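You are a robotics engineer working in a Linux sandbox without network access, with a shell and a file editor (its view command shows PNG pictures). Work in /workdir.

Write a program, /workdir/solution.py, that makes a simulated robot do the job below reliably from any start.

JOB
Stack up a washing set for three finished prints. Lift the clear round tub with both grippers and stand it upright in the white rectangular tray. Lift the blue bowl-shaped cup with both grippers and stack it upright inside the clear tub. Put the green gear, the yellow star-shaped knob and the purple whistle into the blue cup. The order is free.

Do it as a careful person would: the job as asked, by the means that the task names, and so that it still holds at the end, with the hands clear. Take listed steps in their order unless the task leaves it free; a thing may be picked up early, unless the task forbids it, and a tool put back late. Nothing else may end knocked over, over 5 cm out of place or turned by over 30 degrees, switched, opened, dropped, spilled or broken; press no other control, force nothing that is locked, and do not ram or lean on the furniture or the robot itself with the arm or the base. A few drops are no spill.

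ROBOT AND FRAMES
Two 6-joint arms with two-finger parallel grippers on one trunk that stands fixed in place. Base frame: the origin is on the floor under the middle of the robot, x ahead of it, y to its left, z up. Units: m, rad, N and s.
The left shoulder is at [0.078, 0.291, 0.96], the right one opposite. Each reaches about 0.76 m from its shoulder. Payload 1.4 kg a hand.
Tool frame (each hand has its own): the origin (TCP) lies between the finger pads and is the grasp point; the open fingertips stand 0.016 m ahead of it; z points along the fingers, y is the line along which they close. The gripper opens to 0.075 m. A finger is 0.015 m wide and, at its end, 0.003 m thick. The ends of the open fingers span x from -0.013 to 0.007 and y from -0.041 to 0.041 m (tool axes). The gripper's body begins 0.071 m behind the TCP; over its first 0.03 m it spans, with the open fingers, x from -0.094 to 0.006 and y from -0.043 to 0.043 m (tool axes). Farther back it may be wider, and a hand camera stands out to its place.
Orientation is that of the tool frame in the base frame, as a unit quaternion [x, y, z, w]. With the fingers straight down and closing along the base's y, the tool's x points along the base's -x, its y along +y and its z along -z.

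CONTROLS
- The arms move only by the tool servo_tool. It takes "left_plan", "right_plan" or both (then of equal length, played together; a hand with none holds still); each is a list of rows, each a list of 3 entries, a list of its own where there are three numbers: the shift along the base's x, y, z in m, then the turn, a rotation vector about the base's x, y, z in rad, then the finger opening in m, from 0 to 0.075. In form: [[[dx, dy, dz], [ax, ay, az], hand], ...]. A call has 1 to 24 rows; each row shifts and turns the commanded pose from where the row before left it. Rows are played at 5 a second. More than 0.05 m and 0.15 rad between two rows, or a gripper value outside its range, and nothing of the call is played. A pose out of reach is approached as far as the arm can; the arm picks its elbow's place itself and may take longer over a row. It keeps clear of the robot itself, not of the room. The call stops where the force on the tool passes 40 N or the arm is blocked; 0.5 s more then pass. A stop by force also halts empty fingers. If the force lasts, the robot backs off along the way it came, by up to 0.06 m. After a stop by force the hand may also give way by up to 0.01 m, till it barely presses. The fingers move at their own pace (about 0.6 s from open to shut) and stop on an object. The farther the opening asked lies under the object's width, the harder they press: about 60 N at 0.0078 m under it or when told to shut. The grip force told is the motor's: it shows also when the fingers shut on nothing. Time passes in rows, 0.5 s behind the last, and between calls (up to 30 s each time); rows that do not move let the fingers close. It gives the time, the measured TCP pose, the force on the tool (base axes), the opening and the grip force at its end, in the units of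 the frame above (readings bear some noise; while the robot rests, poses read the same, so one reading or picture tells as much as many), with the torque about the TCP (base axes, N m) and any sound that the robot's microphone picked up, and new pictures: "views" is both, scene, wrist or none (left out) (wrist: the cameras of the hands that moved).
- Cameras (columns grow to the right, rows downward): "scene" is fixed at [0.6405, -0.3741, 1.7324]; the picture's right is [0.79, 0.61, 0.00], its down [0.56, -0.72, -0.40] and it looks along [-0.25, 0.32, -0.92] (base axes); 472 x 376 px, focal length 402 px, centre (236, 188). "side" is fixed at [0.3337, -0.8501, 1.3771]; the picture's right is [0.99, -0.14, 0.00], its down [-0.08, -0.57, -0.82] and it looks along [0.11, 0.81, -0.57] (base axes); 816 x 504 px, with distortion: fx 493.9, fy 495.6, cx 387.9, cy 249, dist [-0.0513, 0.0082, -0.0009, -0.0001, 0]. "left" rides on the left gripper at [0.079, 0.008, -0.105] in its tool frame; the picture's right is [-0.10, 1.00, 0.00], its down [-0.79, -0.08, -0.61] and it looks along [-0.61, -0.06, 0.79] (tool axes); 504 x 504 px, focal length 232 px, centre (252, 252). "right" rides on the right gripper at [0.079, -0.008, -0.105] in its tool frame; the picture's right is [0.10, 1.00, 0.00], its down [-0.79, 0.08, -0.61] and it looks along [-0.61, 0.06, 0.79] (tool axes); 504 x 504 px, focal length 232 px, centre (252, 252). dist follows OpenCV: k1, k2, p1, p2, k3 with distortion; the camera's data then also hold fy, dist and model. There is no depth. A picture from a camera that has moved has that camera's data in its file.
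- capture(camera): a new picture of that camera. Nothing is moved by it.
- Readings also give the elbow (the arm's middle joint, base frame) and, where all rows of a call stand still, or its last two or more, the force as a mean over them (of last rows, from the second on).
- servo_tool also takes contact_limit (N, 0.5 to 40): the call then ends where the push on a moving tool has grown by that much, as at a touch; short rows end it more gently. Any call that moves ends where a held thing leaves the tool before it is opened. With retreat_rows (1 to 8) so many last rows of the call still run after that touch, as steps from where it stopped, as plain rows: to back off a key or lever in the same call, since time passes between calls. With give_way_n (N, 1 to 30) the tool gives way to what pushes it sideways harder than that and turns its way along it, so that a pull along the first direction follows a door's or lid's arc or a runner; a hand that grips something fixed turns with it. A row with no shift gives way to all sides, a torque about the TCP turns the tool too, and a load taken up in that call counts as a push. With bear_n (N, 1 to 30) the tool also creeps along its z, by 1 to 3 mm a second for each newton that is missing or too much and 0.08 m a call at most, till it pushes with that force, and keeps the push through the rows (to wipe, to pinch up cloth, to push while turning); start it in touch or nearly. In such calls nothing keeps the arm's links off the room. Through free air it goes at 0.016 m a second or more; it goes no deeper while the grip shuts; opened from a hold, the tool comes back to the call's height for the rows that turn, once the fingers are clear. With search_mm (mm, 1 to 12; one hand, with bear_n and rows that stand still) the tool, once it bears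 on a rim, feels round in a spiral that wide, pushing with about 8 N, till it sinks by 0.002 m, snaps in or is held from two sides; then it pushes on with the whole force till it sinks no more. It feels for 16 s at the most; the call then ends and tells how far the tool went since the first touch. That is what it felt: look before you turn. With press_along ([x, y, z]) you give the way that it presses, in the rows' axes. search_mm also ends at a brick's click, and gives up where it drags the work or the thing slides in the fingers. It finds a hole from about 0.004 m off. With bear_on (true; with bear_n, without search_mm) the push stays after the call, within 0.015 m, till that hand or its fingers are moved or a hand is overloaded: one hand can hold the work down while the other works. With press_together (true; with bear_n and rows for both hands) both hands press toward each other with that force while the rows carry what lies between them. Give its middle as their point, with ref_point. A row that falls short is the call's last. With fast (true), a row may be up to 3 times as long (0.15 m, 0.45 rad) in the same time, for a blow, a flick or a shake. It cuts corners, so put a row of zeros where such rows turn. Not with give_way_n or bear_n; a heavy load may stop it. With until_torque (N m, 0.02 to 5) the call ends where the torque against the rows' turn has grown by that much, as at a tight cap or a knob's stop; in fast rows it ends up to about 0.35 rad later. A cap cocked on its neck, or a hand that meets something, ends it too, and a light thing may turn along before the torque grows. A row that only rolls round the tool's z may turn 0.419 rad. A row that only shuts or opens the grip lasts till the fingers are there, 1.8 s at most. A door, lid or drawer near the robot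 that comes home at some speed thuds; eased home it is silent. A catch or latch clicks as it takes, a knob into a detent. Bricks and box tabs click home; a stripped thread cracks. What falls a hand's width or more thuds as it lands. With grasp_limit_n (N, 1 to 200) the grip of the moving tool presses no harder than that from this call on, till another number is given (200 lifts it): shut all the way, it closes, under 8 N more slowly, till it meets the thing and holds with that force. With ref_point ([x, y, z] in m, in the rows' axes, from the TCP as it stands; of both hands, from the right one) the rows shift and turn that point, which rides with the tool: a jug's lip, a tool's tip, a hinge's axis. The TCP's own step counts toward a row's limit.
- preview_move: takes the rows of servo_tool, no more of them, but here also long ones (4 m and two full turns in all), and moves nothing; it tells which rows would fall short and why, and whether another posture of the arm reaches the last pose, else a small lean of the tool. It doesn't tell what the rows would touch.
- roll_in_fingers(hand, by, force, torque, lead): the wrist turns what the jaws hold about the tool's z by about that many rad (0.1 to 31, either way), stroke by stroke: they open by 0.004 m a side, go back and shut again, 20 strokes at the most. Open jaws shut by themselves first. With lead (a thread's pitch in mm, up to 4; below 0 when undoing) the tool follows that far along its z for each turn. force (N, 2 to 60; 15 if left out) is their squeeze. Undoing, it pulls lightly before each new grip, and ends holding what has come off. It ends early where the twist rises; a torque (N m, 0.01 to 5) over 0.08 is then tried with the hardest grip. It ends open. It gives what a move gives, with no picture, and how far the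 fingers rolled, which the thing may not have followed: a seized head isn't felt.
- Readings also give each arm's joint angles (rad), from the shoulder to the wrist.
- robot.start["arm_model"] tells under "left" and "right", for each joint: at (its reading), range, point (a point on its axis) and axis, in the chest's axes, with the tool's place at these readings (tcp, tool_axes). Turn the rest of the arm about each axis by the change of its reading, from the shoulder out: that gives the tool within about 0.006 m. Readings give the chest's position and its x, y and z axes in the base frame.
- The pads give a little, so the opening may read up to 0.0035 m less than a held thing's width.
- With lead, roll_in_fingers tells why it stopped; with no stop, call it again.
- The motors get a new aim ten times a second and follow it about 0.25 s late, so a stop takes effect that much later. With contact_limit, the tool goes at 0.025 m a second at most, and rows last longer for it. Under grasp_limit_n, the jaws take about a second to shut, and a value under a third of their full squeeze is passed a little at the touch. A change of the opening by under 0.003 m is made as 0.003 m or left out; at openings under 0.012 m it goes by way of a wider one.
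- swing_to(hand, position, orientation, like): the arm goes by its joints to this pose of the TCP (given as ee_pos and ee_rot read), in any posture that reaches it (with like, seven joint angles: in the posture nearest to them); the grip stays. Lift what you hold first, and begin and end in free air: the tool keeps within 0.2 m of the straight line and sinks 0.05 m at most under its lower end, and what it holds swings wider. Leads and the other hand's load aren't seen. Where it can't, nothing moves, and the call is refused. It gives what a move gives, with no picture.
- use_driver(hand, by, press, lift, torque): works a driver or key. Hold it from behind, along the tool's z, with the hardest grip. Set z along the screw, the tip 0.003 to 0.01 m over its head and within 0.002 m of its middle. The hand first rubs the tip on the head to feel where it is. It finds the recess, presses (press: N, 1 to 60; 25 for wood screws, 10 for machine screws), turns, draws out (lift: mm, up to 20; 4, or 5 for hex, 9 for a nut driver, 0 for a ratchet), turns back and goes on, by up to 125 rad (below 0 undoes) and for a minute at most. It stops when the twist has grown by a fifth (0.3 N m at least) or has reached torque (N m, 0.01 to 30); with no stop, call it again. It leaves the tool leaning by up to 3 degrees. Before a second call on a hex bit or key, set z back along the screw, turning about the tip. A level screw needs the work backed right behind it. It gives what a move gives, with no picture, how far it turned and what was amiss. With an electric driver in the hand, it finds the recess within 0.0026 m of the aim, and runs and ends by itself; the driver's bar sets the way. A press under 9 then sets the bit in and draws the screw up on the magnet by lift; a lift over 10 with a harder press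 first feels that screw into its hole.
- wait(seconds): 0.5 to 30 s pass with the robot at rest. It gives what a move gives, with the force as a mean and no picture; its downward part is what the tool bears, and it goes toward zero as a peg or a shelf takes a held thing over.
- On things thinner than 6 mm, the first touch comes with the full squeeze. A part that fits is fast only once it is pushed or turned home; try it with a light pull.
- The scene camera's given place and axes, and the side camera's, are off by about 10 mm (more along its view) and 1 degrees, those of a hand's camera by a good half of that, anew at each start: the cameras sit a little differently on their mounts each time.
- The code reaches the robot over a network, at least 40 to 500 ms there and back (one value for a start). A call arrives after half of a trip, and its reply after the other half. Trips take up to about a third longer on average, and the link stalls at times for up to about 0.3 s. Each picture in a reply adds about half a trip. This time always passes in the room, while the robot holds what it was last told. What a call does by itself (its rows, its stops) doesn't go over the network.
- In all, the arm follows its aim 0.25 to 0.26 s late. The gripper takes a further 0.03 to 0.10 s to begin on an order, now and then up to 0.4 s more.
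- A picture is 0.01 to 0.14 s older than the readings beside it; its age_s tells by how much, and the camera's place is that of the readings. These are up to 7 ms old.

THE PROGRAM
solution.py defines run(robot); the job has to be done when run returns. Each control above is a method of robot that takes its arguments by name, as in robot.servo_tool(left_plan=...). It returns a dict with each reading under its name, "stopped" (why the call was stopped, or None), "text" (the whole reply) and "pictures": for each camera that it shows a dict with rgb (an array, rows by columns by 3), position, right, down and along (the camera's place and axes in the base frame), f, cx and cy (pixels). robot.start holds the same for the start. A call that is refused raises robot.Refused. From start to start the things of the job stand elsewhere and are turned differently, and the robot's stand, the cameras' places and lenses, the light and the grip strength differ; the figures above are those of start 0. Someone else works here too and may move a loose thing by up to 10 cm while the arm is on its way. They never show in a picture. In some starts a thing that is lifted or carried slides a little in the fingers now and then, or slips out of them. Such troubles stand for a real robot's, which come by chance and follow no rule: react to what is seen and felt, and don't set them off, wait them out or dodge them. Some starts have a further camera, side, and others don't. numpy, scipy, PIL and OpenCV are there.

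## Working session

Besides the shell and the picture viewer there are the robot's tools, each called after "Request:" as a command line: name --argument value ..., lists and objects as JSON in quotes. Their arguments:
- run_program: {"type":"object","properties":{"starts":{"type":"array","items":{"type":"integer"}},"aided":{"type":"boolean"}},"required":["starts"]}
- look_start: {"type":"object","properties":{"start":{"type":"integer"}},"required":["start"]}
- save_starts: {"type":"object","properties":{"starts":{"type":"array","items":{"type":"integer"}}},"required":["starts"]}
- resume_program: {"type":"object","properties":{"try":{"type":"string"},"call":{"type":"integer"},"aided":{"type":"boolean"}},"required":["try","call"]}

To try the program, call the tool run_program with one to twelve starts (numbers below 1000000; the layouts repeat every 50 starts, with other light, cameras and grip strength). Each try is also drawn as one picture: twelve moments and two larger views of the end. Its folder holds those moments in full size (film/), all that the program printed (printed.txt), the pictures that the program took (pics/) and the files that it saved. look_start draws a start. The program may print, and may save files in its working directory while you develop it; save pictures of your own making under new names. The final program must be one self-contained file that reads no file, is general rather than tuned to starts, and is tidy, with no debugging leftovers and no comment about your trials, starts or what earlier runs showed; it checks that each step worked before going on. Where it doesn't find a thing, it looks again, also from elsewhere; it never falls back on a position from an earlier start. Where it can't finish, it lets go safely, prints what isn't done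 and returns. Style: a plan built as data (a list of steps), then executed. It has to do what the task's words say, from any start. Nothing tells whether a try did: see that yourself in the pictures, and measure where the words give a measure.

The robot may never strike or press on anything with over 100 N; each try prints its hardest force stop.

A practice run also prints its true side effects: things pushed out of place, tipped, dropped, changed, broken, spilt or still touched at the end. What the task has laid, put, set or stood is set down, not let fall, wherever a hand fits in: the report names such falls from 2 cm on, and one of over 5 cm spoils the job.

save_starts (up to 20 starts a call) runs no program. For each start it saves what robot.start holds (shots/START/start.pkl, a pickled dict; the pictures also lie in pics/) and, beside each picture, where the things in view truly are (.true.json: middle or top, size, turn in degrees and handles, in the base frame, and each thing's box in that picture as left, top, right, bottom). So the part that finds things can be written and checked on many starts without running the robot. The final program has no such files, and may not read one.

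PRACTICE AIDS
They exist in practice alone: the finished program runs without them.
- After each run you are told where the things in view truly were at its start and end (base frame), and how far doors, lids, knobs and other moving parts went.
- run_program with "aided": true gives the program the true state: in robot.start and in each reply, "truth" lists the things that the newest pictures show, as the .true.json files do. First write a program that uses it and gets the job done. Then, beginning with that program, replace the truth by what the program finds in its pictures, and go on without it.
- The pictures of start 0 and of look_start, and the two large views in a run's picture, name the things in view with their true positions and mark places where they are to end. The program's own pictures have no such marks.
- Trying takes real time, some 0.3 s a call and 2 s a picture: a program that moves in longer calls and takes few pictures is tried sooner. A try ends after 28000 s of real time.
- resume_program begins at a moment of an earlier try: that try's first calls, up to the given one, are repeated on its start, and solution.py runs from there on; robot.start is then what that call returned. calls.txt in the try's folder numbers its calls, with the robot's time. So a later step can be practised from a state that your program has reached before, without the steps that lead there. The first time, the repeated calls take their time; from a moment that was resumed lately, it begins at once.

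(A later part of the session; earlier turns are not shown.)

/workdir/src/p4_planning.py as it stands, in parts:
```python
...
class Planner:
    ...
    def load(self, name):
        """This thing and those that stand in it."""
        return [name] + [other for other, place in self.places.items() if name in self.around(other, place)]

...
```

Request:
run_program --starts '[40,90,140,190,138,171]' --aided true

```text
start 40: the program ran to its end; ended at 139 s after 78 calls; force stops 0; side effects: none; picture: runs/028_start40/film.png
truly, at the start (base frame, m): wash tub middle [0.687, 0.05, 0.795], turned 0.0 degrees; done output tray top [0.667, -0.156, 0.753], turned -87.0 degrees; weighing cup middle [0.605, 0.334, 0.78], turned 44.0 degrees; wash tub top [0.687, 0.05, 0.752], turned 0.0 degrees; printed gear middle [0.714, 0.149, 0.759], turned -94.0 degrees; printed knob middle [0.444, 0.112, 0.763], turned -18.0 degrees; printed whistle middle [0.499, 0.244, 0.758], turned 14.0 degrees
truly, at the end (base frame, m): wash tub middle [0.687, 0.05, 0.795], turned 0.0 degrees; done output tray top [0.667, -0.156, 0.753], turned -87.0 degrees; weighing cup middle [0.604, 0.337, 0.78], turned 48.0 degrees; wash tub top [0.687, 0.05, 0.752], turned 0.0 degrees; printed gear middle [0.607, 0.337, 0.763], turned -93.0 degrees; printed knob middle [0.444, 0.112, 0.763], turned -18.0 degrees; printed whistle middle [0.605, 0.336, 0.78], turned 16.0 degrees
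truly, parts that move: hot air gun trigger slides from 0 (shut) to 6 (open) mm: -0 at the start, -0 to -0 on the way, -0 at the end; yellow housing pilot wall slides from 0 (shut) to 6 (open) mm: 0 at the start, 0 to 0 on the way, 0 at the end; teal housing pilot wall slides from 0 (shut) to 6 (open) mm: 0 at the start, 0 to 0 on the way, 0 at the end; red roller wheel crush rib slides from 0 (shut) to 6 (open) mm: 0 at the start, 0 to 0 on the way, 0 at the end; insert press power switch turns from -7 (shut) to 7 (open) degrees: -7 at the start, -7 to -7 on the way, -7 at the end; filament dryer material dial turns from 0 (shut) to 120 (open) degrees: 0 at the start, 0 to 0 on the way, 0 at the end
The washing set is stacked.
cpu 8

start 90: the program ran to its end; ended at 140 s after 72 calls; force stops 0; side effects: none; picture: runs/028_start90/film.png
truly, at the start (base frame, m): wash tub middle [0.687, 0.05, 0.795], turned 0.0 degrees; done output tray top [0.667, -0.156, 0.753], turned -87.0 degrees; weighing cup middle [0.605, 0.334, 0.78], turned 44.0 degrees; wash tub top [0.687, 0.05, 0.752], turned 0.0 degrees; printed gear middle [0.714, 0.149, 0.759], turned -94.0 degrees; printed knob middle [0.444, 0.112, 0.763], turned -18.0 degrees; printed whistle middle [0.499, 0.244, 0.758], turned 14.0 degrees
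truly, at the end (base frame, m): wash tub middle [0.687, 0.05, 0.795], turned 0.0 degrees; done output tray top [0.667, -0.156, 0.753], turned -87.0 degrees; weighing cup middle [0.602, 0.336, 0.78], turned 47.0 degrees; wash tub top [0.687, 0.05, 0.752], turned 0.0 degrees; printed gear middle [0.604, 0.335, 0.763], turned -89.0 degrees; printed knob middle [0.444, 0.112, 0.763], turned -18.0 degrees; printed whistle middle [0.603, 0.335, 0.78], turned 15.0 degrees
truly, parts that move: hot air gun trigger slides from 0 (shut) to 6 (open) mm: -0 at the start, -0 to -0 on the way, -0 at the end; yellow housing pilot wall slides from 0 (shut) to 6 (open) mm: 0 at the start, 0 to 0 on the way, 0 at the end; teal housing pilot wall slides from 0 (shut) to 6 (open) mm: 0 at the start, 0 to 0 on the way, 0 at the end; red roller wheel crush rib slides from 0 (shut) to 6 (open) mm: 0 at the start, 0 to 0 on the way, 0 at the end; insert press power switch turns from -7 (shut) to 7 (open) degrees: -7 at the start, -7 to -7 on the way, -7 at the end; filament dryer material dial turns from 0 (shut) to 120 (open) degrees: 0 at the start, 0 to 0 on the way, 0 at the end
The washing set is stacked.
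cpu 7

start 140: the program ran to its end; ended at 140 s after 75 calls; force stops 0; side effects: none; picture: runs/028_start140/film.png
truly, at the start (base frame, m): wash tub middle [0.687, 0.05, 0.795], turned 0.0 degrees; done output tray top [0.667, -0.156, 0.753], turned -87.0 degrees; weighing cup middle [0.605, 0.334, 0.78], turned 44.0 degrees; wash tub top [0.687, 0.05, 0.752], turned 0.0 degrees; printed gear middle [0.714, 0.149, 0.759], turned -94.0 degrees; printed knob middle [0.444, 0.112, 0.763], turned -18.0 degrees; printed whistle middle [0.499, 0.244, 0.758], turned 14.0 degrees
truly, at the end (base frame, m): wash tub middle [0.687, 0.05, 0.795], turned 0.0 degrees; done output tray top [0.667, -0.156, 0.753], turned -87.0 degrees; weighing cup middle [0.599, 0.338, 0.78], turned 49.0 degrees; wash tub top [0.687, 0.05, 0.752], turned 0.0 degrees; printed gear middle [0.603, 0.336, 0.763], turned -89.0 degrees; printed knob middle [0.444, 0.112, 0.763], turned -18.0 degrees; printed whistle middle [0.602, 0.337, 0.78], turned 14.0 degrees
truly, parts that move: hot air gun trigger slides from 0 (shut) to 6 (open) mm: -0 at the start, -0 to -0 on the way, -0 at the end; yellow housing pilot wall slides from 0 (shut) to 6 (open) mm: 0 at the start, 0 to 0 on the way, 0 at the end; teal housing pilot wall slides from 0 (shut) to 6 (open) mm: 0 at the start, 0 to 0 on the way, 0 at the end; red roller wheel crush rib slides from 0 (shut) to 6 (open) mm: 0 at the start, 0 to 0 on the way, 0 at the end; insert press power switch turns from -7 (shut) to 7 (open) degrees: -7 at the start, -7 to -7 on the way, -7 at the end; filament dryer material dial turns from 0 (shut) to 120 (open) degrees: 0 at the start, 0 to 0 on the way, 0 at the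 end
The washing set is stacked.
cpu 7

start 190: the program ran to its end; ended at 146 s after 71 calls; force stops 0; side effects: none; picture: runs/028_start190/film.png
truly, at the start (base frame, m): wash tub middle [0.687, 0.05, 0.795], turned 0.0 degrees; done output tray top [0.667, -0.156, 0.753], turned -87.0 degrees; weighing cup middle [0.605, 0.334, 0.78], turned 44.0 degrees; wash tub top [0.687, 0.05, 0.752], turned 0.0 degrees; printed gear middle [0.714, 0.149, 0.759], turned -94.0 degrees; printed knob middle [0.444, 0.112, 0.763], turned -18.0 degrees; printed whistle middle [0.499, 0.244, 0.758], turned 14.0 degrees
truly, at the end (base frame, m): wash tub middle [0.687, 0.05, 0.795], turned 0.0 degrees; done output tray top [0.667, -0.156, 0.753], turned -87.0 degrees; weighing cup middle [0.602, 0.337, 0.78], turned 46.0 degrees; wash tub top [0.687, 0.05, 0.752], turned 0.0 degrees; printed gear middle [0.603, 0.337, 0.763], turned -91.0 degrees; printed knob middle [0.444, 0.112, 0.763], turned -18.0 degrees; printed whistle middle [0.604, 0.335, 0.78], turned 14.0 degrees
truly, parts that move: hot air gun trigger slides from 0 (shut) to 6 (open) mm: -0 at the start, -0 to -0 on the way, -0 at the end; teal housing pilot wall slides from 0 (shut) to 6 (open) mm: 0 at the start, 0 to 0 on the way, 0 at the end; red roller wheel crush rib slides from 0 (shut) to 6 (open) mm: 0 at the start, 0 to 0 on the way, 0 at the end; insert press power switch turns from -7 (shut) to 7 (open) degrees: -7 at the start, -7 to -7 on the way, -7 at the end; filament dryer material dial turns from 0 (shut) to 120 (open) degrees: 0 at the start, 0 to 0 on the way, 0 at the end
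The washing set is stacked.
cpu 7

start 138: the program ran to its end; ended at 148 s after 78 calls; force stops 0; side effects: none; picture: runs/028_start138/film.png
truly, at the start (base frame, m): wash tub middle [0.658, -0.062, 0.795], turned 5.0 degrees; done output tray top [0.577, -0.305, 0.753], turned -20.0 degrees; weighing cup middle [0.591, 0.158, 0.78], turned 10.0 degrees; wash tub top [0.658, -0.062, 0.752], turned 5.0 degrees; printed gear middle [0.676, 0.068, 0.759], turned 179.0 degrees; printed knob middle [0.491, -0.142, 0.763], turned 87.0 degrees; printed whistle middle [0.477, 0.148, 0.758], turned -111.0 degrees; output tray middle [0.577, -0.305, 0.77], turned -20.0 degrees
truly, at the end (base frame, m): wash tub middle [0.658, -0.062, 0.795], turned 5.0 degrees; done output tray top [0.577, -0.305, 0.753], turned -20.0 degrees; weighing cup middle [0.582, 0.158, 0.78], turned 5.0 degrees; wash tub top [0.658, -0.062, 0.752], turned 5.0 degrees; printed gear middle [0.582, 0.157, 0.763], turned -168.0 degrees; printed knob middle [0.491, -0.142, 0.763], turned 87.0 degrees; printed whistle middle [0.581, 0.16, 0.78], turned -152.0 degrees; output tray middle [0.577, -0.305, 0.77], turned -20.0 degrees
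truly, parts that move: yellow housing pilot wall slides from 0 (shut) to 6 (open) mm: 0 at the start, 0 to 0 on the way, 0 at the end; red roller wheel crush rib slides from 0 (shut) to 6 (open) mm: 0 at the start, 0 to 0 on the way, 0 at the end; white roller wheel crush rib slides from 0 (shut) to 6 (open) mm: 0 at the start, 0 to 0 on the way, 0 at the end; teal housing pilot wall slides from 0 (shut) to 6 (open) mm: 0 at the start, 0 to 0 on the way, 0 at the end
put the gear into the cup: the gear has moved
The washing set is stacked.
cpu 8

start 171: the program ran to its end; ended at 177 s after 78 calls; force stops 0; side effects: none; picture: runs/028_start171/film.png
truly, at the start (base frame, m): wash tub middle [0.644, -0.173, 0.795], turned -177.0 degrees; done output tray top [0.601, -0.467, 0.753], turned -168.0 degrees; weighing cup middle [0.537, 0.163, 0.78], turned -153.0 degrees; wash tub top [0.644, -0.173, 0.752], turned -177.0 degrees; printed gear middle [0.518, -0.027, 0.759], turned 27.0 degrees; printed knob middle [0.505, -0.206, 0.763], turned 128.0 degrees; printed whistle middle [0.663, 0.086, 0.758], turned -40.0 degrees
truly, at the end (base frame, m): wash tub middle [0.644, -0.173, 0.795], turned -177.0 degrees; done output tray top [0.601, -0.467, 0.753], turned -168.0 degrees; weighing cup middle [0.533, 0.166, 0.78], turned -153.0 degrees; wash tub top [0.644, -0.173, 0.752], turned -177.0 degrees; printed gear middle [0.536, 0.162, 0.763], turned 27.0 degrees; printed knob middle [0.505, -0.206, 0.763], turned 128.0 degrees; printed whistle middle [0.531, 0.163, 0.78], turned -25.0 degrees; output tray middle [0.601, -0.467, 0.77], turned -168.0 degrees
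truly, parts that move: red roller wheel crush rib slides from 0 (shut) to 6 (open) mm: 0 at the start, 0 to 0 on the way, 0 at the end; white roller wheel crush rib slides from 0 (shut) to 6 (open) mm: 0 at the start, 0 to 0 on the way, 0 at the end; insert press power switch turns from -7 (shut) to 7 (open) degrees: -7 at the start, -7 to -7 on the way, -7 at the end
put the whistle into the cup: the whistle has moved
The washing set is stacked.
cpu 9
```

```bash
cd /workdir; export OMP_NUM_THREADS=1 OPENBLAS_NUM_THREADS=1; python3 dev/show.py 028 1 | cut -c1-120; python3 - <<'E'
import pickle,glob,numpy as np
np.set_printoptions(precision=1,suppress=True)
for r in sorted(glob.glob('/workdir/runs/028*')):
    print(r[-8:],[(kw['name'],(kw['miss'][0]*1e3).round(1).tolist(),kw['gap']) for n,kw,_ in pickle.load(open(r+'/log.pkl','rb')) if n=='note:taken'][:2])
E
python3 dev/lead.py 028 | head -5
```

```text
== /workdir/runs/028_start40
18 31s carry gear [0.717 0.148]->[0.605 0.215] z0 T0 ['l h-20 t50 l0'] c4.5
35      release at [0.605, 0.215, 0.759] foot 0 tilt 0 gap [0.0161]
40 72s carry gear [0.613 0.213]->[0.613 0.331] z9 T0 ['l h-30 t30 l0'] c0.5
53      release at [0.607, 0.333, 0.767] foot 8 tilt 0 gap [0.0156]
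61 111s carry whistle [0.509 0.242]->[0.613 0.332] z19 T0 ['l h0 t25 l0'] c2.5
73      release at [0.602, 0.335, 0.78] foot 22 tilt 1 gap [0.0224]
== /workdir/runs/028_start90
18 34s carry gear [0.719 0.146]->[0.605 0.215] z0 T0 ['l h-20 t50 l0'] c5.4
33      release at [0.604, 0.217, 0.759] foot 0 tilt 1 gap [0.0158]
38 75s carry gear [0.612 0.215]->[0.614 0.332] z9 T0 ['l h-30 t30 l0'] c0.5
50      release at [0.605, 0.334, 0.767] foot 8 tilt 1 gap [0.0163]
55 109s carry whistle [0.508 0.242]->[0.612 0.333] z19 T0 ['l h10 t30 l0'] c0.3
67      release at [0.603, 0.335, 0.78] foot 22 tilt 1 gap [0.0228]
== /workdir/runs/028_start138
18 31s carry gear [0.679 0.067]->[0.545 0.065] z0 T0 ['l h10 t55 l0'] c6.5
31      release at [0.544, 0.064, 0.759] foot 0 tilt 0 gap [0.0163]
36 69s carry gear [0.547 0.064]->[0.593 0.157] z3 T0 ['l h-20 t25 l0'] c0.2
39   !! the gear has moved
42 81s carry gear [0.493 0.092]->[0.593 0.156] z9 T22 ['l h-70 t30 l0'] c0.6
54      release at [0.591, 0.157, 0.767] foot 8 tilt 0 gap [0.0159]
59 113s carry whistle [0.478 0.147]->[0.594 0.16 ] z20 T-45 ['l h60 t25 l0'] c0.8
73      release at [0.594, 0.162, 0.781] foot 23 tilt 1 gap [0.023]
== /workdir/runs/028_start140
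18 33s carry gear [0.718 0.149]->[0.605 0.215] z0 T0 ['l h-20 t50 l0'] c4.6
33      release at [0.605, 0.214, 0.759] foot 0 tilt 0 gap [0.0162]
38 73s carry gear [0.612 0.213]->[0.612 0.334] z9 T0 ['l h-30 t30 l0'] c0.5
51      release at [0.606, 0.334, 0.767] foot 7 tilt 0 gap [0.0161]
56 107s carry whistle [0.506 0.244]->[0.61  0.335] z19 T0 ['l h10 t30 l0'] c0.3
70      release at [0.602, 0.337, 0.78] foot 22 tilt 1 gap [0.0229]
== /workdir/runs/028_start171
18 38s carry gear [ 0.515 -0.025]->[0.533 0.165] z9 T0 ['l h-60 t30 l0'] c0.5
30      release at [0.537, 0.161, 0.77] foot 10 tilt 0 gap [0.0167]
35 76s carry whistle [0.661 0.09 ]->[0.56  0.065] z0 T0 ['l h0 t45 l0'] c4.6
38   !! the whistle has moved
41 93s carry whistle [0.712 0.142]->[0.56  0.035] z0 T0 ['l h-30 t55 l0'] c12.9
54      release at [0.561, 0.033, 0.758] foot 0 tilt 1 gap [0.0238]
59 137s carry whistle [0.559 0.037]->[0.532 0.169] z19 T0 ['l h-30 t30 l0'] c0.3
73      release at [0.53, 0.164, 0.78] foot 22 tilt 0 gap [0.0229]
== /workdir/runs/028_start190
18 35s carry gear [0.72  0.148]->[0.605 0.215] z0 T0 ['l h-20 t50 l0'] c5.9
30      release at [0.604, 0.214, 0.759] foot 0 tilt 0 gap [0.0159]
35 74s carry gear [0.612 0.213]->[0.614 0.333] z9 T0 ['l h-30 t30 l0'] c0.5
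49      release at [0.605, 0.335, 0.768] foot 9 tilt 1 gap [0.0161]
54 112s carry whistle [0.507 0.244]->[0.612 0.335] z19 T0 ['l h10 t30 l0'] c0.2
66      release at [0.604, 0.335, 0.78] foot 22 tilt 0 gap [0.023]
start138 [('gear', [-0.5, -0.4, 1.0], [0.0165]), ('gear', [0.6, -0.8, 1.8], [0.0159])]
start140 [('gear', [0.2, 1.0, 1.5], [0.0163]), ('gear', [0.4, -1.1, 1.4], [0.0161])]
start171 [('gear', [1.6, -0.1, 2.5], [0.0167]), ('whistle', [-1.2, 0.6, 0.6], [0.0239])]
start190 [('gear', [-1.3, -0.0, -0.3], [0.0159]), ('gear', [-1.6, -0.0, 1.1], [0.0163])]
_start40 [('gear', [0.1, -0.7, -0.1], [0.0161]), ('gear', [-1.3, -0.5, -0.3], [0.0156])]
_start90 [('gear', [-1.2, 0.0, 0.0], [0.0158]), ('gear', [-0.0, -0.3, 1.5], [0.0163])]
gear 11 lead [9.  9.8 9.8] z [-9.4 -9.3 -8.5 -1.8] jump [1.3 2.1 4. ] fz [0.1 1.9 2.9 3.7] gap [15.6 15.8 16.1 16.7]
     028_start138 24 [-2.   1.7 -9.4] [ 0.8  0.6 -1.4] [-5.4, 2.2, 3.7] 16.5
     028_start190 24 [-1.4  0.3 -9.3] [ 2.  -0.6 -0.2] [-6.8, 0.3, 2.9] 15.9
     028_start90 24 [-3.   0.6 -9.3] [ 1.3 -0.2  0.2] [0.4, -0.4, 2.1] 15.8
whistle 7 lead [7.3 9.6 9.6] z [-9.5 -9.4 -6.1 -5.1] jump [1.9 3.8 3.9] fz [0.1 1.7 2.4 2.5] gap [22.4 22.6 23.  23.9]Traceback (most recent call last):
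  File "/workdir/dev/lead.py", line 21, in <module>
    print(n,len(a),'lead',np.quantile(np.linalg.norm(L,axis=1),[.5,.9,1]),'z',np.quantile(L[:,2],[0,.1,.5,1]),'jump',np.quantile(J,[.5,.9,1]),'fz',np.quantile([x[5][2] for x in a],[0,.5,.9,1]),'gap',np.quantile([x[6] for x in a],[0,.1,.5,1]))
                                      ~~~~~~~~~~~~~~^^^^^^^^^^
    return sqrt(add.reduce(s, axis=axis, keepdims=keepdims))
                ~~~~~~~~~~^^^^^^^^^^^^^^^^^^^^^^^^^^^^^^^^^
numpy.exceptions.AxisError: axis 1 is out of bounds for array of dimension 1
```

```bash
cd /workdir; cat build.sh; sh build.sh final; wc solution.py; awk 'length>120' solution.py | head; grep -n -i "PLAN=\|logger\|pickle\|open(\|truth\|imwrite" solution.py; python3 -c "import ast;ast.parse(open('solution.py').read())"; diff dev/final_a.py solution.py
```

```text
cd /workdir; cat src/p[1-6]_*.py > solution.py; [ "$1" = final ] || cat dev/rec.py >> solution.py; python3 -c "import solution" && wc -l solution.py
1649 solution.py
 1649  9137 79728 solution.py
876c876,877
<     headings, tilts = combinations(deg(np.arange(-180, 180, 10)), deg(np.arange(5, 46, 5)))
---
>     """Grips across a handle; the flattest reach farthest, but bring the hand's camera close to the bench."""
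>     headings, tilts = combinations(deg(np.arange(-180, 180, 10)), deg(np.arange(5, 56, 5)))
879c880,881
<     return grips_at(corners, headings, tilts, 0 * tilts, (askew / deg(25)) ** 2)[np.abs(askew) < deg(46)]
---
>     cost = (askew / deg(25)) ** 2 + shortfall(deg(45), tilts, deg(5))
>     return grips_at(corners, headings, tilts, 0 * tilts, cost)[np.abs(askew) < deg(46)]
977c979
<         way, near = np.linspace(start[:3], goal[:3], 12), 0.16 if name in PRINTS else THINGS[name].radius + 0.02
---
>         way, near = np.linspace(start[:3], goal[:3], 12), 0.18 if name in PRINTS else THINGS[name].radius + 0.02
```

Request:
run_program --starts '[240,238,221,203,212,217,226,233,243,247]'

```text
start 240: the program ran to its end; ended at 324 s after 160 calls; force stops 0; side effects: none; picture: runs/029_start240/film.png
truly, at the start (base frame, m): wash tub middle [0.687, 0.05, 0.795], turned 0.0 degrees; done output tray top [0.667, -0.156, 0.753], turned -87.0 degrees; weighing cup middle [0.605, 0.334, 0.78], turned 44.0 degrees; wash tub top [0.687, 0.05, 0.752], turned 0.0 degrees; printed gear middle [0.714, 0.149, 0.759], turned -94.0 degrees; printed knob middle [0.444, 0.112, 0.763], turned -18.0 degrees; printed whistle middle [0.499, 0.244, 0.758], turned 14.0 degrees
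truly, at the end (base frame, m): wash tub middle [0.661, -0.124, 0.799], turned -10.0 degrees; done output tray top [0.662, -0.156, 0.753], turned -86.0 degrees; weighing cup middle [0.665, -0.126, 0.788], turned 23.0 degrees; wash tub top [0.661, -0.124, 0.756], turned -10.0 degrees; printed gear middle [0.668, -0.131, 0.771], turned -112.0 degrees; printed knob middle [0.669, -0.129, 0.809], turned -51.0 degrees; printed whistle middle [0.668, -0.13, 0.788], turned -15.0 degrees
truly, parts that move: hot air gun trigger slides from 0 (shut) to 6 (open) mm: -0 at the start, -0 to -0 on the way, -0 at the end; red roller wheel crush rib slides from 0 (shut) to 6 (open) mm: 0 at the start, 0 to 0 on the way, 0 at the end; white roller wheel crush rib slides from 0 (shut) to 6 (open) mm: 0 at the start, 0 to 0 on the way, 0 at the end; insert press power switch turns from -7 (shut) to 7 (open) degrees: -7 at the start, -7 to -7 on the way, -7 at the end; filament dryer material dial turns from 0 (shut) to 120 (open) degrees: 0 at the start, 0 to 0 on the way, 0 at the end; teal housing pilot wall slides from 0 (shut) to 6 (open) mm: 0 at the start, 0 to 0 on the way, 0 at the end; nozzle cleaner power switch turns from -7 (shut) to 7 (open) degrees: -7 at the start, -7 to -7 on the way, -7 at the end
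The washing set is stacked.

start 238: the program ran to its end; ended at 355 s after 176 calls; force stops 0; side effects: none; picture: runs/029_start238/film.png
truly, at the start (base frame, m): wash tub middle [0.658, -0.062, 0.795], turned 5.0 degrees; done output tray top [0.577, -0.305, 0.753], turned -20.0 degrees; weighing cup middle [0.591, 0.158, 0.78], turned 10.0 degrees; wash tub top [0.658, -0.062, 0.752], turned 5.0 degrees; printed gear middle [0.676, 0.068, 0.759], turned 179.0 degrees; printed knob middle [0.491, -0.142, 0.763], turned 87.0 degrees; printed whistle middle [0.477, 0.148, 0.758], turned -111.0 degrees; output tray middle [0.577, -0.305, 0.77], turned -20.0 degrees
truly, at the end (base frame, m): wash tub middle [0.544, -0.297, 0.799], turned 13.0 degrees; done output tray top [0.578, -0.305, 0.753], turned -19.0 degrees; weighing cup middle [0.551, -0.294, 0.788], turned 19.0 degrees; wash tub top [0.544, -0.297, 0.756], turned 13.0 degrees; printed gear middle [0.555, -0.292, 0.771], turned -168.0 degrees; printed knob middle [0.542, -0.28, 0.789], turned 121.0 degrees; printed whistle middle [0.556, -0.304, 0.778], turned -138.0 degrees; output tray middle [0.578, -0.305, 0.77], turned -19.0 degrees
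truly, parts that move: red roller wheel crush rib slides from 0 (shut) to 6 (open) mm: 0 at the start, 0 to 0 on the way, 0 at the end; white roller wheel crush rib slides from 0 (shut) to 6 (open) mm: 0 at the start, 0 to 0 on the way, 0 at the end; insert press power switch turns from -7 (shut) to 7 (open) degrees: -7 at the start, -7 to -7 on the way, -7 at the end
The washing set is stacked.

start 221: the program ran to its end; ended at 453 s after 185 calls; force stops 0; side effects: none; picture: runs/029_start221/film.png
truly, at the start (base frame, m): wash tub middle [0.644, -0.173, 0.795], turned -177.0 degrees; done output tray top [0.601, -0.467, 0.753], turned -168.0 degrees; weighing cup middle [0.537, 0.163, 0.78], turned -153.0 degrees; wash tub top [0.644, -0.173, 0.752], turned -177.0 degrees; printed gear middle [0.518, -0.027, 0.759], turned 27.0 degrees; printed knob middle [0.505, -0.206, 0.763], turned 128.0 degrees; printed whistle middle [0.663, 0.086, 0.758], turned -40.0 degrees
truly, at the end (base frame, m): wash tub middle [0.571, -0.467, 0.799], turned -179.0 degrees; done output tray top [0.605, -0.457, 0.753], turned -167.0 degrees; weighing cup middle [0.576, -0.473, 0.788], turned -123.0 degrees; wash tub top [0.571, -0.467, 0.756], turned -179.0 degrees; printed gear middle [0.578, -0.474, 0.771], turned 55.0 degrees; printed knob middle [0.574, -0.464, 0.799], turned 160.0 degrees; printed whistle middle [0.578, -0.463, 0.778], turned 24.0 degrees; output tray middle [0.605, -0.457, 0.77], turned -167.0 degrees
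truly, parts that move: yellow housing pilot wall slides from 0 (shut) to 6 (open) mm: 0 at the start, 0 to 0 on the way, 0 at the end; teal housing pilot wall slides from 0 (shut) to 6 (open) mm: 0 at the start, 0 to 0 on the way, 0 at the end; red roller wheel crush rib slides from 0 (shut) to 6 (open) mm: 0 at the start, 0 to 0 on the way, 0 at the end; white roller wheel crush rib slides from 0 (shut) to 6 (open) mm: 0 at the start, 0 to 0 on the way, 0 at the end; hot air gun trigger slides from 0 (shut) to 6 (open) mm: -0 at the start, -0 to -0 on the way, -0 at the end
The washing set is stacked.

start 203: the program ran to its end; ended at 296 s after 147 calls; force stops 0; side effects: none; picture: runs/029_start203/film.png
truly, at the start (base frame, m): wash tub middle [0.607, -0.041, 0.795], turned -45.0 degrees; done output tray top [0.358, -0.088, 0.753], turned 160.0 degrees; weighing cup middle [0.652, 0.134, 0.78], turned 52.0 degrees; wash tub top [0.607, -0.041, 0.752], turned -45.0 degrees; printed gear middle [0.505, 0.124, 0.759], turned 176.0 degrees; printed knob middle [0.542, 0.033, 0.763], turned -40.0 degrees; printed whistle middle [0.585, 0.258, 0.758], turned -109.0 degrees; output tray middle [0.358, -0.088, 0.77], turned 160.0 degrees; desiccant pod middle [0.575, -0.228, 0.781], turned 35.0 degrees; hot air gun middle [0.345, -0.465, 0.85], turned 125.0 degrees
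truly, at the end (base frame, m): wash tub middle [0.39, -0.101, 0.799], turned -37.0 degrees; done output tray top [0.358, -0.088, 0.753], turned 160.0 degrees; weighing cup middle [0.394, -0.101, 0.788], turned 67.0 degrees; wash tub top [0.39, -0.101, 0.756], turned -37.0 degrees; printed gear middle [0.399, -0.104, 0.771], turned -171.0 degrees; printed knob middle [0.401, -0.106, 0.809], turned -29.0 degrees; printed whistle middle [0.396, -0.106, 0.788], turned -49.0 degrees; hot air gun trigger middle [0.347, -0.463, 0.875], slid to -0.0 (shut 0.0, open 0.006); hot air gun middle [0.345, -0.465, 0.85], turned 125.0 degrees; stringy tower middle [0.198, -0.552, 0.778], turned -45.0 degrees; output tray middle [0.358, -0.088, 0.77], turned 160.0 degrees; stringy rocket middle [0.279, -0.626, 0.787], turned -45.0 degrees; hotend nozzle middle [0.533, -0.377, 0.772], turned -42.0 degrees; hotend nozzle middle [0.546, -0.348, 0.772], turned -60.0 degrees; nozzle tray middle [0.55, -0.352, 0.759], turned -133.0 degrees; hotend nozzle middle [0.568, -0.328, 0.772], turned 170.0 degrees
truly, parts that move: nozzle cleaner plunger slides from 0 (shut) to 44 (open) mm: -0 at the start, -0 to -0 on the way, -0 at the end; arbor press lever turns from 0 (shut) to 112 (open) degrees: 0 at the start, 0 to 0 on the way, 0 at the end; nozzle cleaner power switch turns from -7 (shut) to 7 (open) degrees: -7 at the start, -7 to -7 on the way, -7 at the end; hot air gun trigger slides from 0 (shut) to 6 (open) mm: -0 at the start, -0 to -0 on the way, -0 at the end; white roller wheel crush rib slides from 0 (shut) to 6 (open) mm: 0 at the start, 0 to 0 on the way, 0 at the end; red roller wheel crush rib slides from 0 (shut) to 6 (open) mm: 0 at the start, 0 to 0 on the way, 0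 at the end
The washing set is stacked.

start 212: the program ran to its end; ended at 355 s after 170 calls; force stops 0; side effects: none; picture: runs/029_start212/film.png
truly, at the start (base frame, m): wash tub middle [0.604, -0.121, 0.795], turned 106.0 degrees; done output tray top [0.528, -0.392, 0.753], turned 127.0 degrees; weighing cup middle [0.593, 0.121, 0.78], turned -30.0 degrees; wash tub top [0.604, -0.121, 0.752], turned 106.0 degrees; printed gear middle [0.427, 0.101, 0.759], turned -50.0 degrees; printed knob middle [0.424, -0.169, 0.763], turned -50.0 degrees; printed whistle middle [0.569, 0.011, 0.758], turned -36.0 degrees; output tray middle [0.528, -0.392, 0.77], turned 127.0 degrees
truly, at the end (base frame, m): wash tub middle [0.509, -0.363, 0.799], turned 113.0 degrees; done output tray top [0.532, -0.387, 0.753], turned 129.0 degrees; weighing cup middle [0.517, -0.366, 0.788], turned -19.0 degrees; wash tub top [0.509, -0.363, 0.756], turned 113.0 degrees; printed gear middle [0.521, -0.366, 0.771], turned -35.0 degrees; printed knob middle [0.519, -0.364, 0.809], turned -41.0 degrees; printed whistle middle [0.516, -0.365, 0.788], turned -17.0 degrees; output tray middle [0.532, -0.387, 0.77], turned 129.0 degrees
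truly, parts that move: hot air gun trigger slides from 0 (shut) to 6 (open) mm: -0 at the start, -0 to -0 on the way, -0 at the end; red roller wheel crush rib slides from 0 (shut) to 6 (open) mm: 0 at the start, 0 to 0 on the way, 0 at the end; white roller wheel crush rib slides from 0 (shut) to 6 (open) mm: 0 at the start, 0 to 0 on the way, 0 at the end; insert press power switch turns from -7 (shut) to 7 (open) degrees: -7 at the start, -7 to -7 on the way, -7 at the end; yellow housing pilot wall slides from 0 (shut) to 6 (open) mm: 0 at the start, 0 to 0 on the way, 0 at the end
The washing set is stacked.

start 217: the program ran to its end; ended at 320 s after 141 calls; force stops 0; side effects: none; picture: runs/029_start217/film.png
truly, at the start (base frame, m): wash tub middle [0.659, 0.066, 0.795], turned -85.0 degrees; done output tray top [0.563, -0.255, 0.753], turned -23.0 degrees; weighing cup middle [0.53, 0.337, 0.78], turned 165.0 degrees; wash tub top [0.659, 0.066, 0.752], turned -85.0 degrees; printed gear middle [0.492, 0.175, 0.759], turned 56.0 degrees; printed knob middle [0.522, -0.049, 0.763], turned 16.0 degrees; printed whistle middle [0.638, 0.217, 0.758], turned 58.0 degrees; output tray middle [0.563, -0.255, 0.77], turned -23.0 degrees
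truly, at the end (base frame, m): wash tub middle [0.528, -0.242, 0.799], turned -84.0 degrees; done output tray top [0.563, -0.255, 0.753], turned -23.0 degrees; weighing cup middle [0.531, -0.241, 0.788], turned -173.0 degrees; wash tub top [0.528, -0.242, 0.756], turned -84.0 degrees; printed gear middle [0.527, -0.242, 0.771], turned 78.0 degrees; printed knob middle [0.544, -0.252, 0.788], turned 45.0 degrees; printed whistle middle [0.522, -0.233, 0.778], turned 68.0 degrees; output tray middle [0.563, -0.255, 0.77], turned -23.0 degrees
truly, parts that move: red roller wheel crush rib slides from 0 (shut) to 6 (open) mm: 0 at the start, 0 to 0 on the way, 0 at the end; white roller wheel crush rib slides from 0 (shut) to 6 (open) mm: 0 at the start, 0 to 0 on the way, 0 at the end; hot air gun trigger slides from 0 (shut) to 6 (open) mm: -0 at the start, -0 to -0 on the way, -0 at the end
The washing set is stacked.

start 226: the program ran to its end; ended at 234 s after 124 calls; force stops 0; side effects: none; picture: runs/029_start226/film.png
truly, at the start (base frame, m): wash tub middle [0.544, -0.027, 0.795], turned 83.0 degrees; done output tray top [0.521, -0.276, 0.753], turned 98.0 degrees; weighing cup middle [0.471, 0.19, 0.78], turned -92.0 degrees; wash tub top [0.544, -0.027, 0.752], turned 83.0 degrees; printed gear middle [0.431, -0.006, 0.759], turned -82.0 degrees; printed knob middle [0.425, -0.076, 0.763], turned -83.0 degrees; printed whistle middle [0.515, 0.093, 0.758], turned 166.0 degrees; output tray middle [0.521, -0.276, 0.77], turned 98.0 degrees
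truly, at the end (base frame, m): wash tub middle [0.517, -0.245, 0.799], turned 81.0 degrees; done output tray top [0.521, -0.276, 0.753], turned 98.0 degrees; weighing cup middle [0.522, -0.241, 0.788], turned -90.0 degrees; wash tub top [0.517, -0.245, 0.756], turned 81.0 degrees; printed gear middle [0.519, -0.24, 0.771], turned -81.0 degrees; printed knob middle [0.519, -0.241, 0.809], turned -81.0 degrees; printed whistle middle [0.521, -0.242, 0.788], turned 164.0 degrees; output tray middle [0.521, -0.276, 0.77], turned 98.0 degrees
truly, parts that move: white roller wheel crush rib slides from 0 (shut) to 6 (open) mm: 0 at the start, 0 to 0 on the way, 0 at the end; red roller wheel crush rib slides from 0 (shut) to 6 (open) mm: 0 at the start, 0 to 0 on the way, 0 at the end
The washing set is stacked.

start 233: the program ran to its end; ended at 299 s after 129 calls; force stops 0; side effects: none; picture: runs/029_start233/film.png
truly, at the start (base frame, m): wash tub middle [0.571, -0.019, 0.795], turned -124.0 degrees; done output tray top [0.537, -0.276, 0.753], turned -18.0 degrees; weighing cup middle [0.606, 0.235, 0.78], turned -73.0 degrees; wash tub top [0.571, -0.019, 0.752], turned -124.0 degrees; printed gear middle [0.443, 0.078, 0.759], turned 170.0 degrees; printed knob middle [0.435, -0.069, 0.763], turned 161.0 degrees; printed whistle middle [0.442, 0.289, 0.758], turned -39.0 degrees; output tray middle [0.537, -0.276, 0.77], turned -18.0 degrees
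truly, at the end (base frame, m): wash tub middle [0.499, -0.266, 0.799], turned -119.0 degrees; done output tray top [0.537, -0.276, 0.753], turned -18.0 degrees; weighing cup middle [0.505, -0.27, 0.788], turned -71.0 degrees; wash tub top [0.499, -0.266, 0.756], turned -119.0 degrees; printed gear middle [0.508, -0.27, 0.771], turned 171.0 degrees; printed knob middle [0.491, -0.278, 0.789], turned 156.0 degrees; printed whistle middle [0.517, -0.263, 0.788], turned -33.0 degrees; output tray middle [0.537, -0.276, 0.77], turned -18.0 degrees
truly, parts that move: hot air gun trigger slides from 0 (shut) to 6 (open) mm: -0 at the start, -0 to -0 on the way, -0 at the end; red roller wheel crush rib slides from 0 (shut) to 6 (open) mm: 0 at the start, 0 to 0 on the way, 0 at the end; white roller wheel crush rib slides from 0 (shut) to 6 (open) mm: 0 at the start, 0 to 0 on the way, 0 at the end; yellow housing pilot wall slides from 0 (shut) to 6 (open) mm: 0 at the start, 0 to 0 on the way, 0 at the end
The washing set is stacked.

start 243: the program ran to its end; ended at 264 s after 129 calls; force stops 0; side effects: none; picture: runs/029_start243/film.png
truly, at the start (base frame, m): wash tub middle [0.576, 0.098, 0.795], turned 46.0 degrees; done output tray top [0.683, -0.134, 0.753], turned -34.0 degrees; weighing cup middle [0.446, 0.281, 0.78], turned -118.0 degrees; wash tub top [0.576, 0.098, 0.752], turned 46.0 degrees; printed gear middle [0.437, 0.11, 0.759], turned 164.0 degrees; printed knob middle [0.495, -0.01, 0.763], turned -45.0 degrees; printed whistle middle [0.322, 0.205, 0.758], turned -92.0 degrees; plastic scraper middle [0.422, 0.468, 0.758], turned 145.0 degrees; brass insert middle [0.532, 0.348, 0.753], turned 45.0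 degrees; brass insert middle [0.549, 0.322, 0.753], turned 45.0 degrees; teal housing pilot wall middle [0.552, 0.41, 0.771], slid to 0.0 (shut 0.0, open 0.006); printed housing middle [0.552, 0.41, 0.762], turned -45.0 degrees; yellow housing pilot wall middle [0.612, 0.35, 0.771], slid to 0.0 (shut 0.0, open 0.006); printed housing middle [0.612, 0.35, 0.762], turned -45.0 degrees; ball bearing middle [0.624, 0.232, 0.753], turned 45.0 degrees; red roller wheel crush rib middle [0.659, 0.288, 0.761], slid to 0.0 (shut 0.0, open 0.006)
truly, at the end (base frame, m): wash tub middle [0.653, -0.113, 0.799], turned 43.0 degrees; done output tray top [0.683, -0.134, 0.753], turned -34.0 degrees; weighing cup middle [0.661, -0.115, 0.788], turned -106.0 degrees; wash tub top [0.653, -0.113, 0.756], turned 43.0 degrees; printed gear middle [0.656, -0.112, 0.771], turned 177.0 degrees; printed knob middle [0.655, -0.111, 0.809], turned -33.0 degrees; printed whistle middle [0.657, -0.11, 0.788], turned -79.0 degrees; plastic scraper middle [0.422, 0.468, 0.758], turned 145.0 degrees; brass insert middle [0.532, 0.348, 0.753], turned 45.0 degrees; brass insert middle [0.549, 0.322, 0.753], turned 45.0 degrees; teal housing pilot wall middle [0.552, 0.41, 0.771], slid to 0.0 (shut 0.0, open 0.006); printed housing middle [0.552, 0.41, 0.762], turned -45.0 degrees; filament dryer material dial middle [0.54, 0.564, 0.81], turned to 0.0 degrees (shut 0.0, open 120.0); yellow housing pilot wall middle [0.612, 0.35, 0.771], slid to 0.0 (shut 0.0, open 0.006); printed housing middle [0.612, 0.35, 0.762], turned -45.0 degrees; ball bearing middle [0.624, 0.232, 0.753], turned 45.0 degrees
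truly, parts that move: teal housing pilot wall slides from 0 (shut) to 6 (open) mm: 0 at the start, 0 to 0 on the way, 0 at the end; yellow housing pilot wall slides from 0 (shut) to 6 (open) mm: 0 at the start, 0 to 0 on the way, 0 at the end; red roller wheel crush rib slides from 0 (shut) to 6 (open) mm: 0 at the start, 0 to 0 on the way, 0 at the end; filament dryer material dial turns from 0 (shut) to 120 (open) degrees: 0 at the start, 0 to 0 on the way, 0 at the end; filament dryer stop button slides from 0 (shut) to 3 (open) mm: -0 at the start, -0 to -0 on the way, -0 at the end; white roller wheel crush rib slides from 0 (shut) to 6 (open) mm: 0 at the start, 0 to 0 on the way, 0 at the end
The washing set is stacked.

start 247: the program ran to its end; ended at 364 s after 170 calls; force stops 0; side effects: none; picture: runs/029_start247/film.png
truly, at the start (base frame, m): wash tub middle [0.598, -0.125, 0.795], turned 93.0 degrees; done output tray top [0.589, -0.426, 0.753], turned 89.0 degrees; weighing cup middle [0.67, 0.105, 0.78], turned -97.0 degrees; wash tub top [0.598, -0.125, 0.752], turned 93.0 degrees; printed gear middle [0.466, -0.042, 0.759], turned -54.0 degrees; printed knob middle [0.453, -0.179, 0.763], turned 114.0 degrees; printed whistle middle [0.545, -0.002, 0.758], turned -18.0 degrees
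truly, at the end (base frame, m): wash tub middle [0.589, -0.393, 0.799], turned 95.0 degrees; done output tray top [0.589, -0.428, 0.753], turned 89.0 degrees; weighing cup middle [0.591, -0.394, 0.788], turned -58.0 degrees; wash tub top [0.589, -0.393, 0.756], turned 95.0 degrees; printed gear middle [0.597, -0.391, 0.771], turned -15.0 degrees; printed knob middle [0.595, -0.394, 0.809], turned 148.0 degrees; printed whistle middle [0.595, -0.395, 0.788], turned 15.0 degrees; output tray middle [0.589, -0.428, 0.77], turned 89.0 degrees
truly, parts that move: red roller wheel crush rib slides from 0 (shut) to 6 (open) mm: 0 at the start, 0 to 0 on the way, 0 at the end; insert press power switch turns from -7 (shut) to 7 (open) degrees: -7 at the start, -7 to -7 on the way, -7 at the end; white roller wheel crush rib slides from 0 (shut) to 6 (open) mm: 0 at the start, 0 to 0 on the way, 0 at the end; hot air gun trigger slides from 0 (shut) to 6 (open) mm: -0 at the start, -0 to -0 on the way, -0 at the end
The washing set is stacked.
```

```bash
cd /workdir; cat src/p[1-6]_*.py | cmp - solution.py && echo same_as_src; for d in runs/029_*; do echo "== $d"; cat $d/printed.txt | head -30; done; ls runs/029_start240 runs/029_start240/film
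```

```text
same_as_src
== runs/029_start203
The washing set is stacked.
== runs/029_start212
The washing set is stacked.
== runs/029_start217
The washing set is stacked.
== runs/029_start221
The washing set is stacked.
== runs/029_start226
The washing set is stacked.
== runs/029_start233
The washing set is stacked.
== runs/029_start238
The washing set is stacked.
== runs/029_start240
The washing set is stacked.
== runs/029_start243
The washing set is stacked.
== runs/029_start247
The washing set is stacked.
runs/029_start240:
calls.txt
film
film.png
pics
printed.txt
solution.py

runs/029_start240/film:
00_0s.png
01_25s.png
02_40s.png
03_66s.png
04_88s.png
05_108s.png
06_128s.png
07_160s.png
08_198s.png
09_237s.png
10_277s.png
11_324s.png
```

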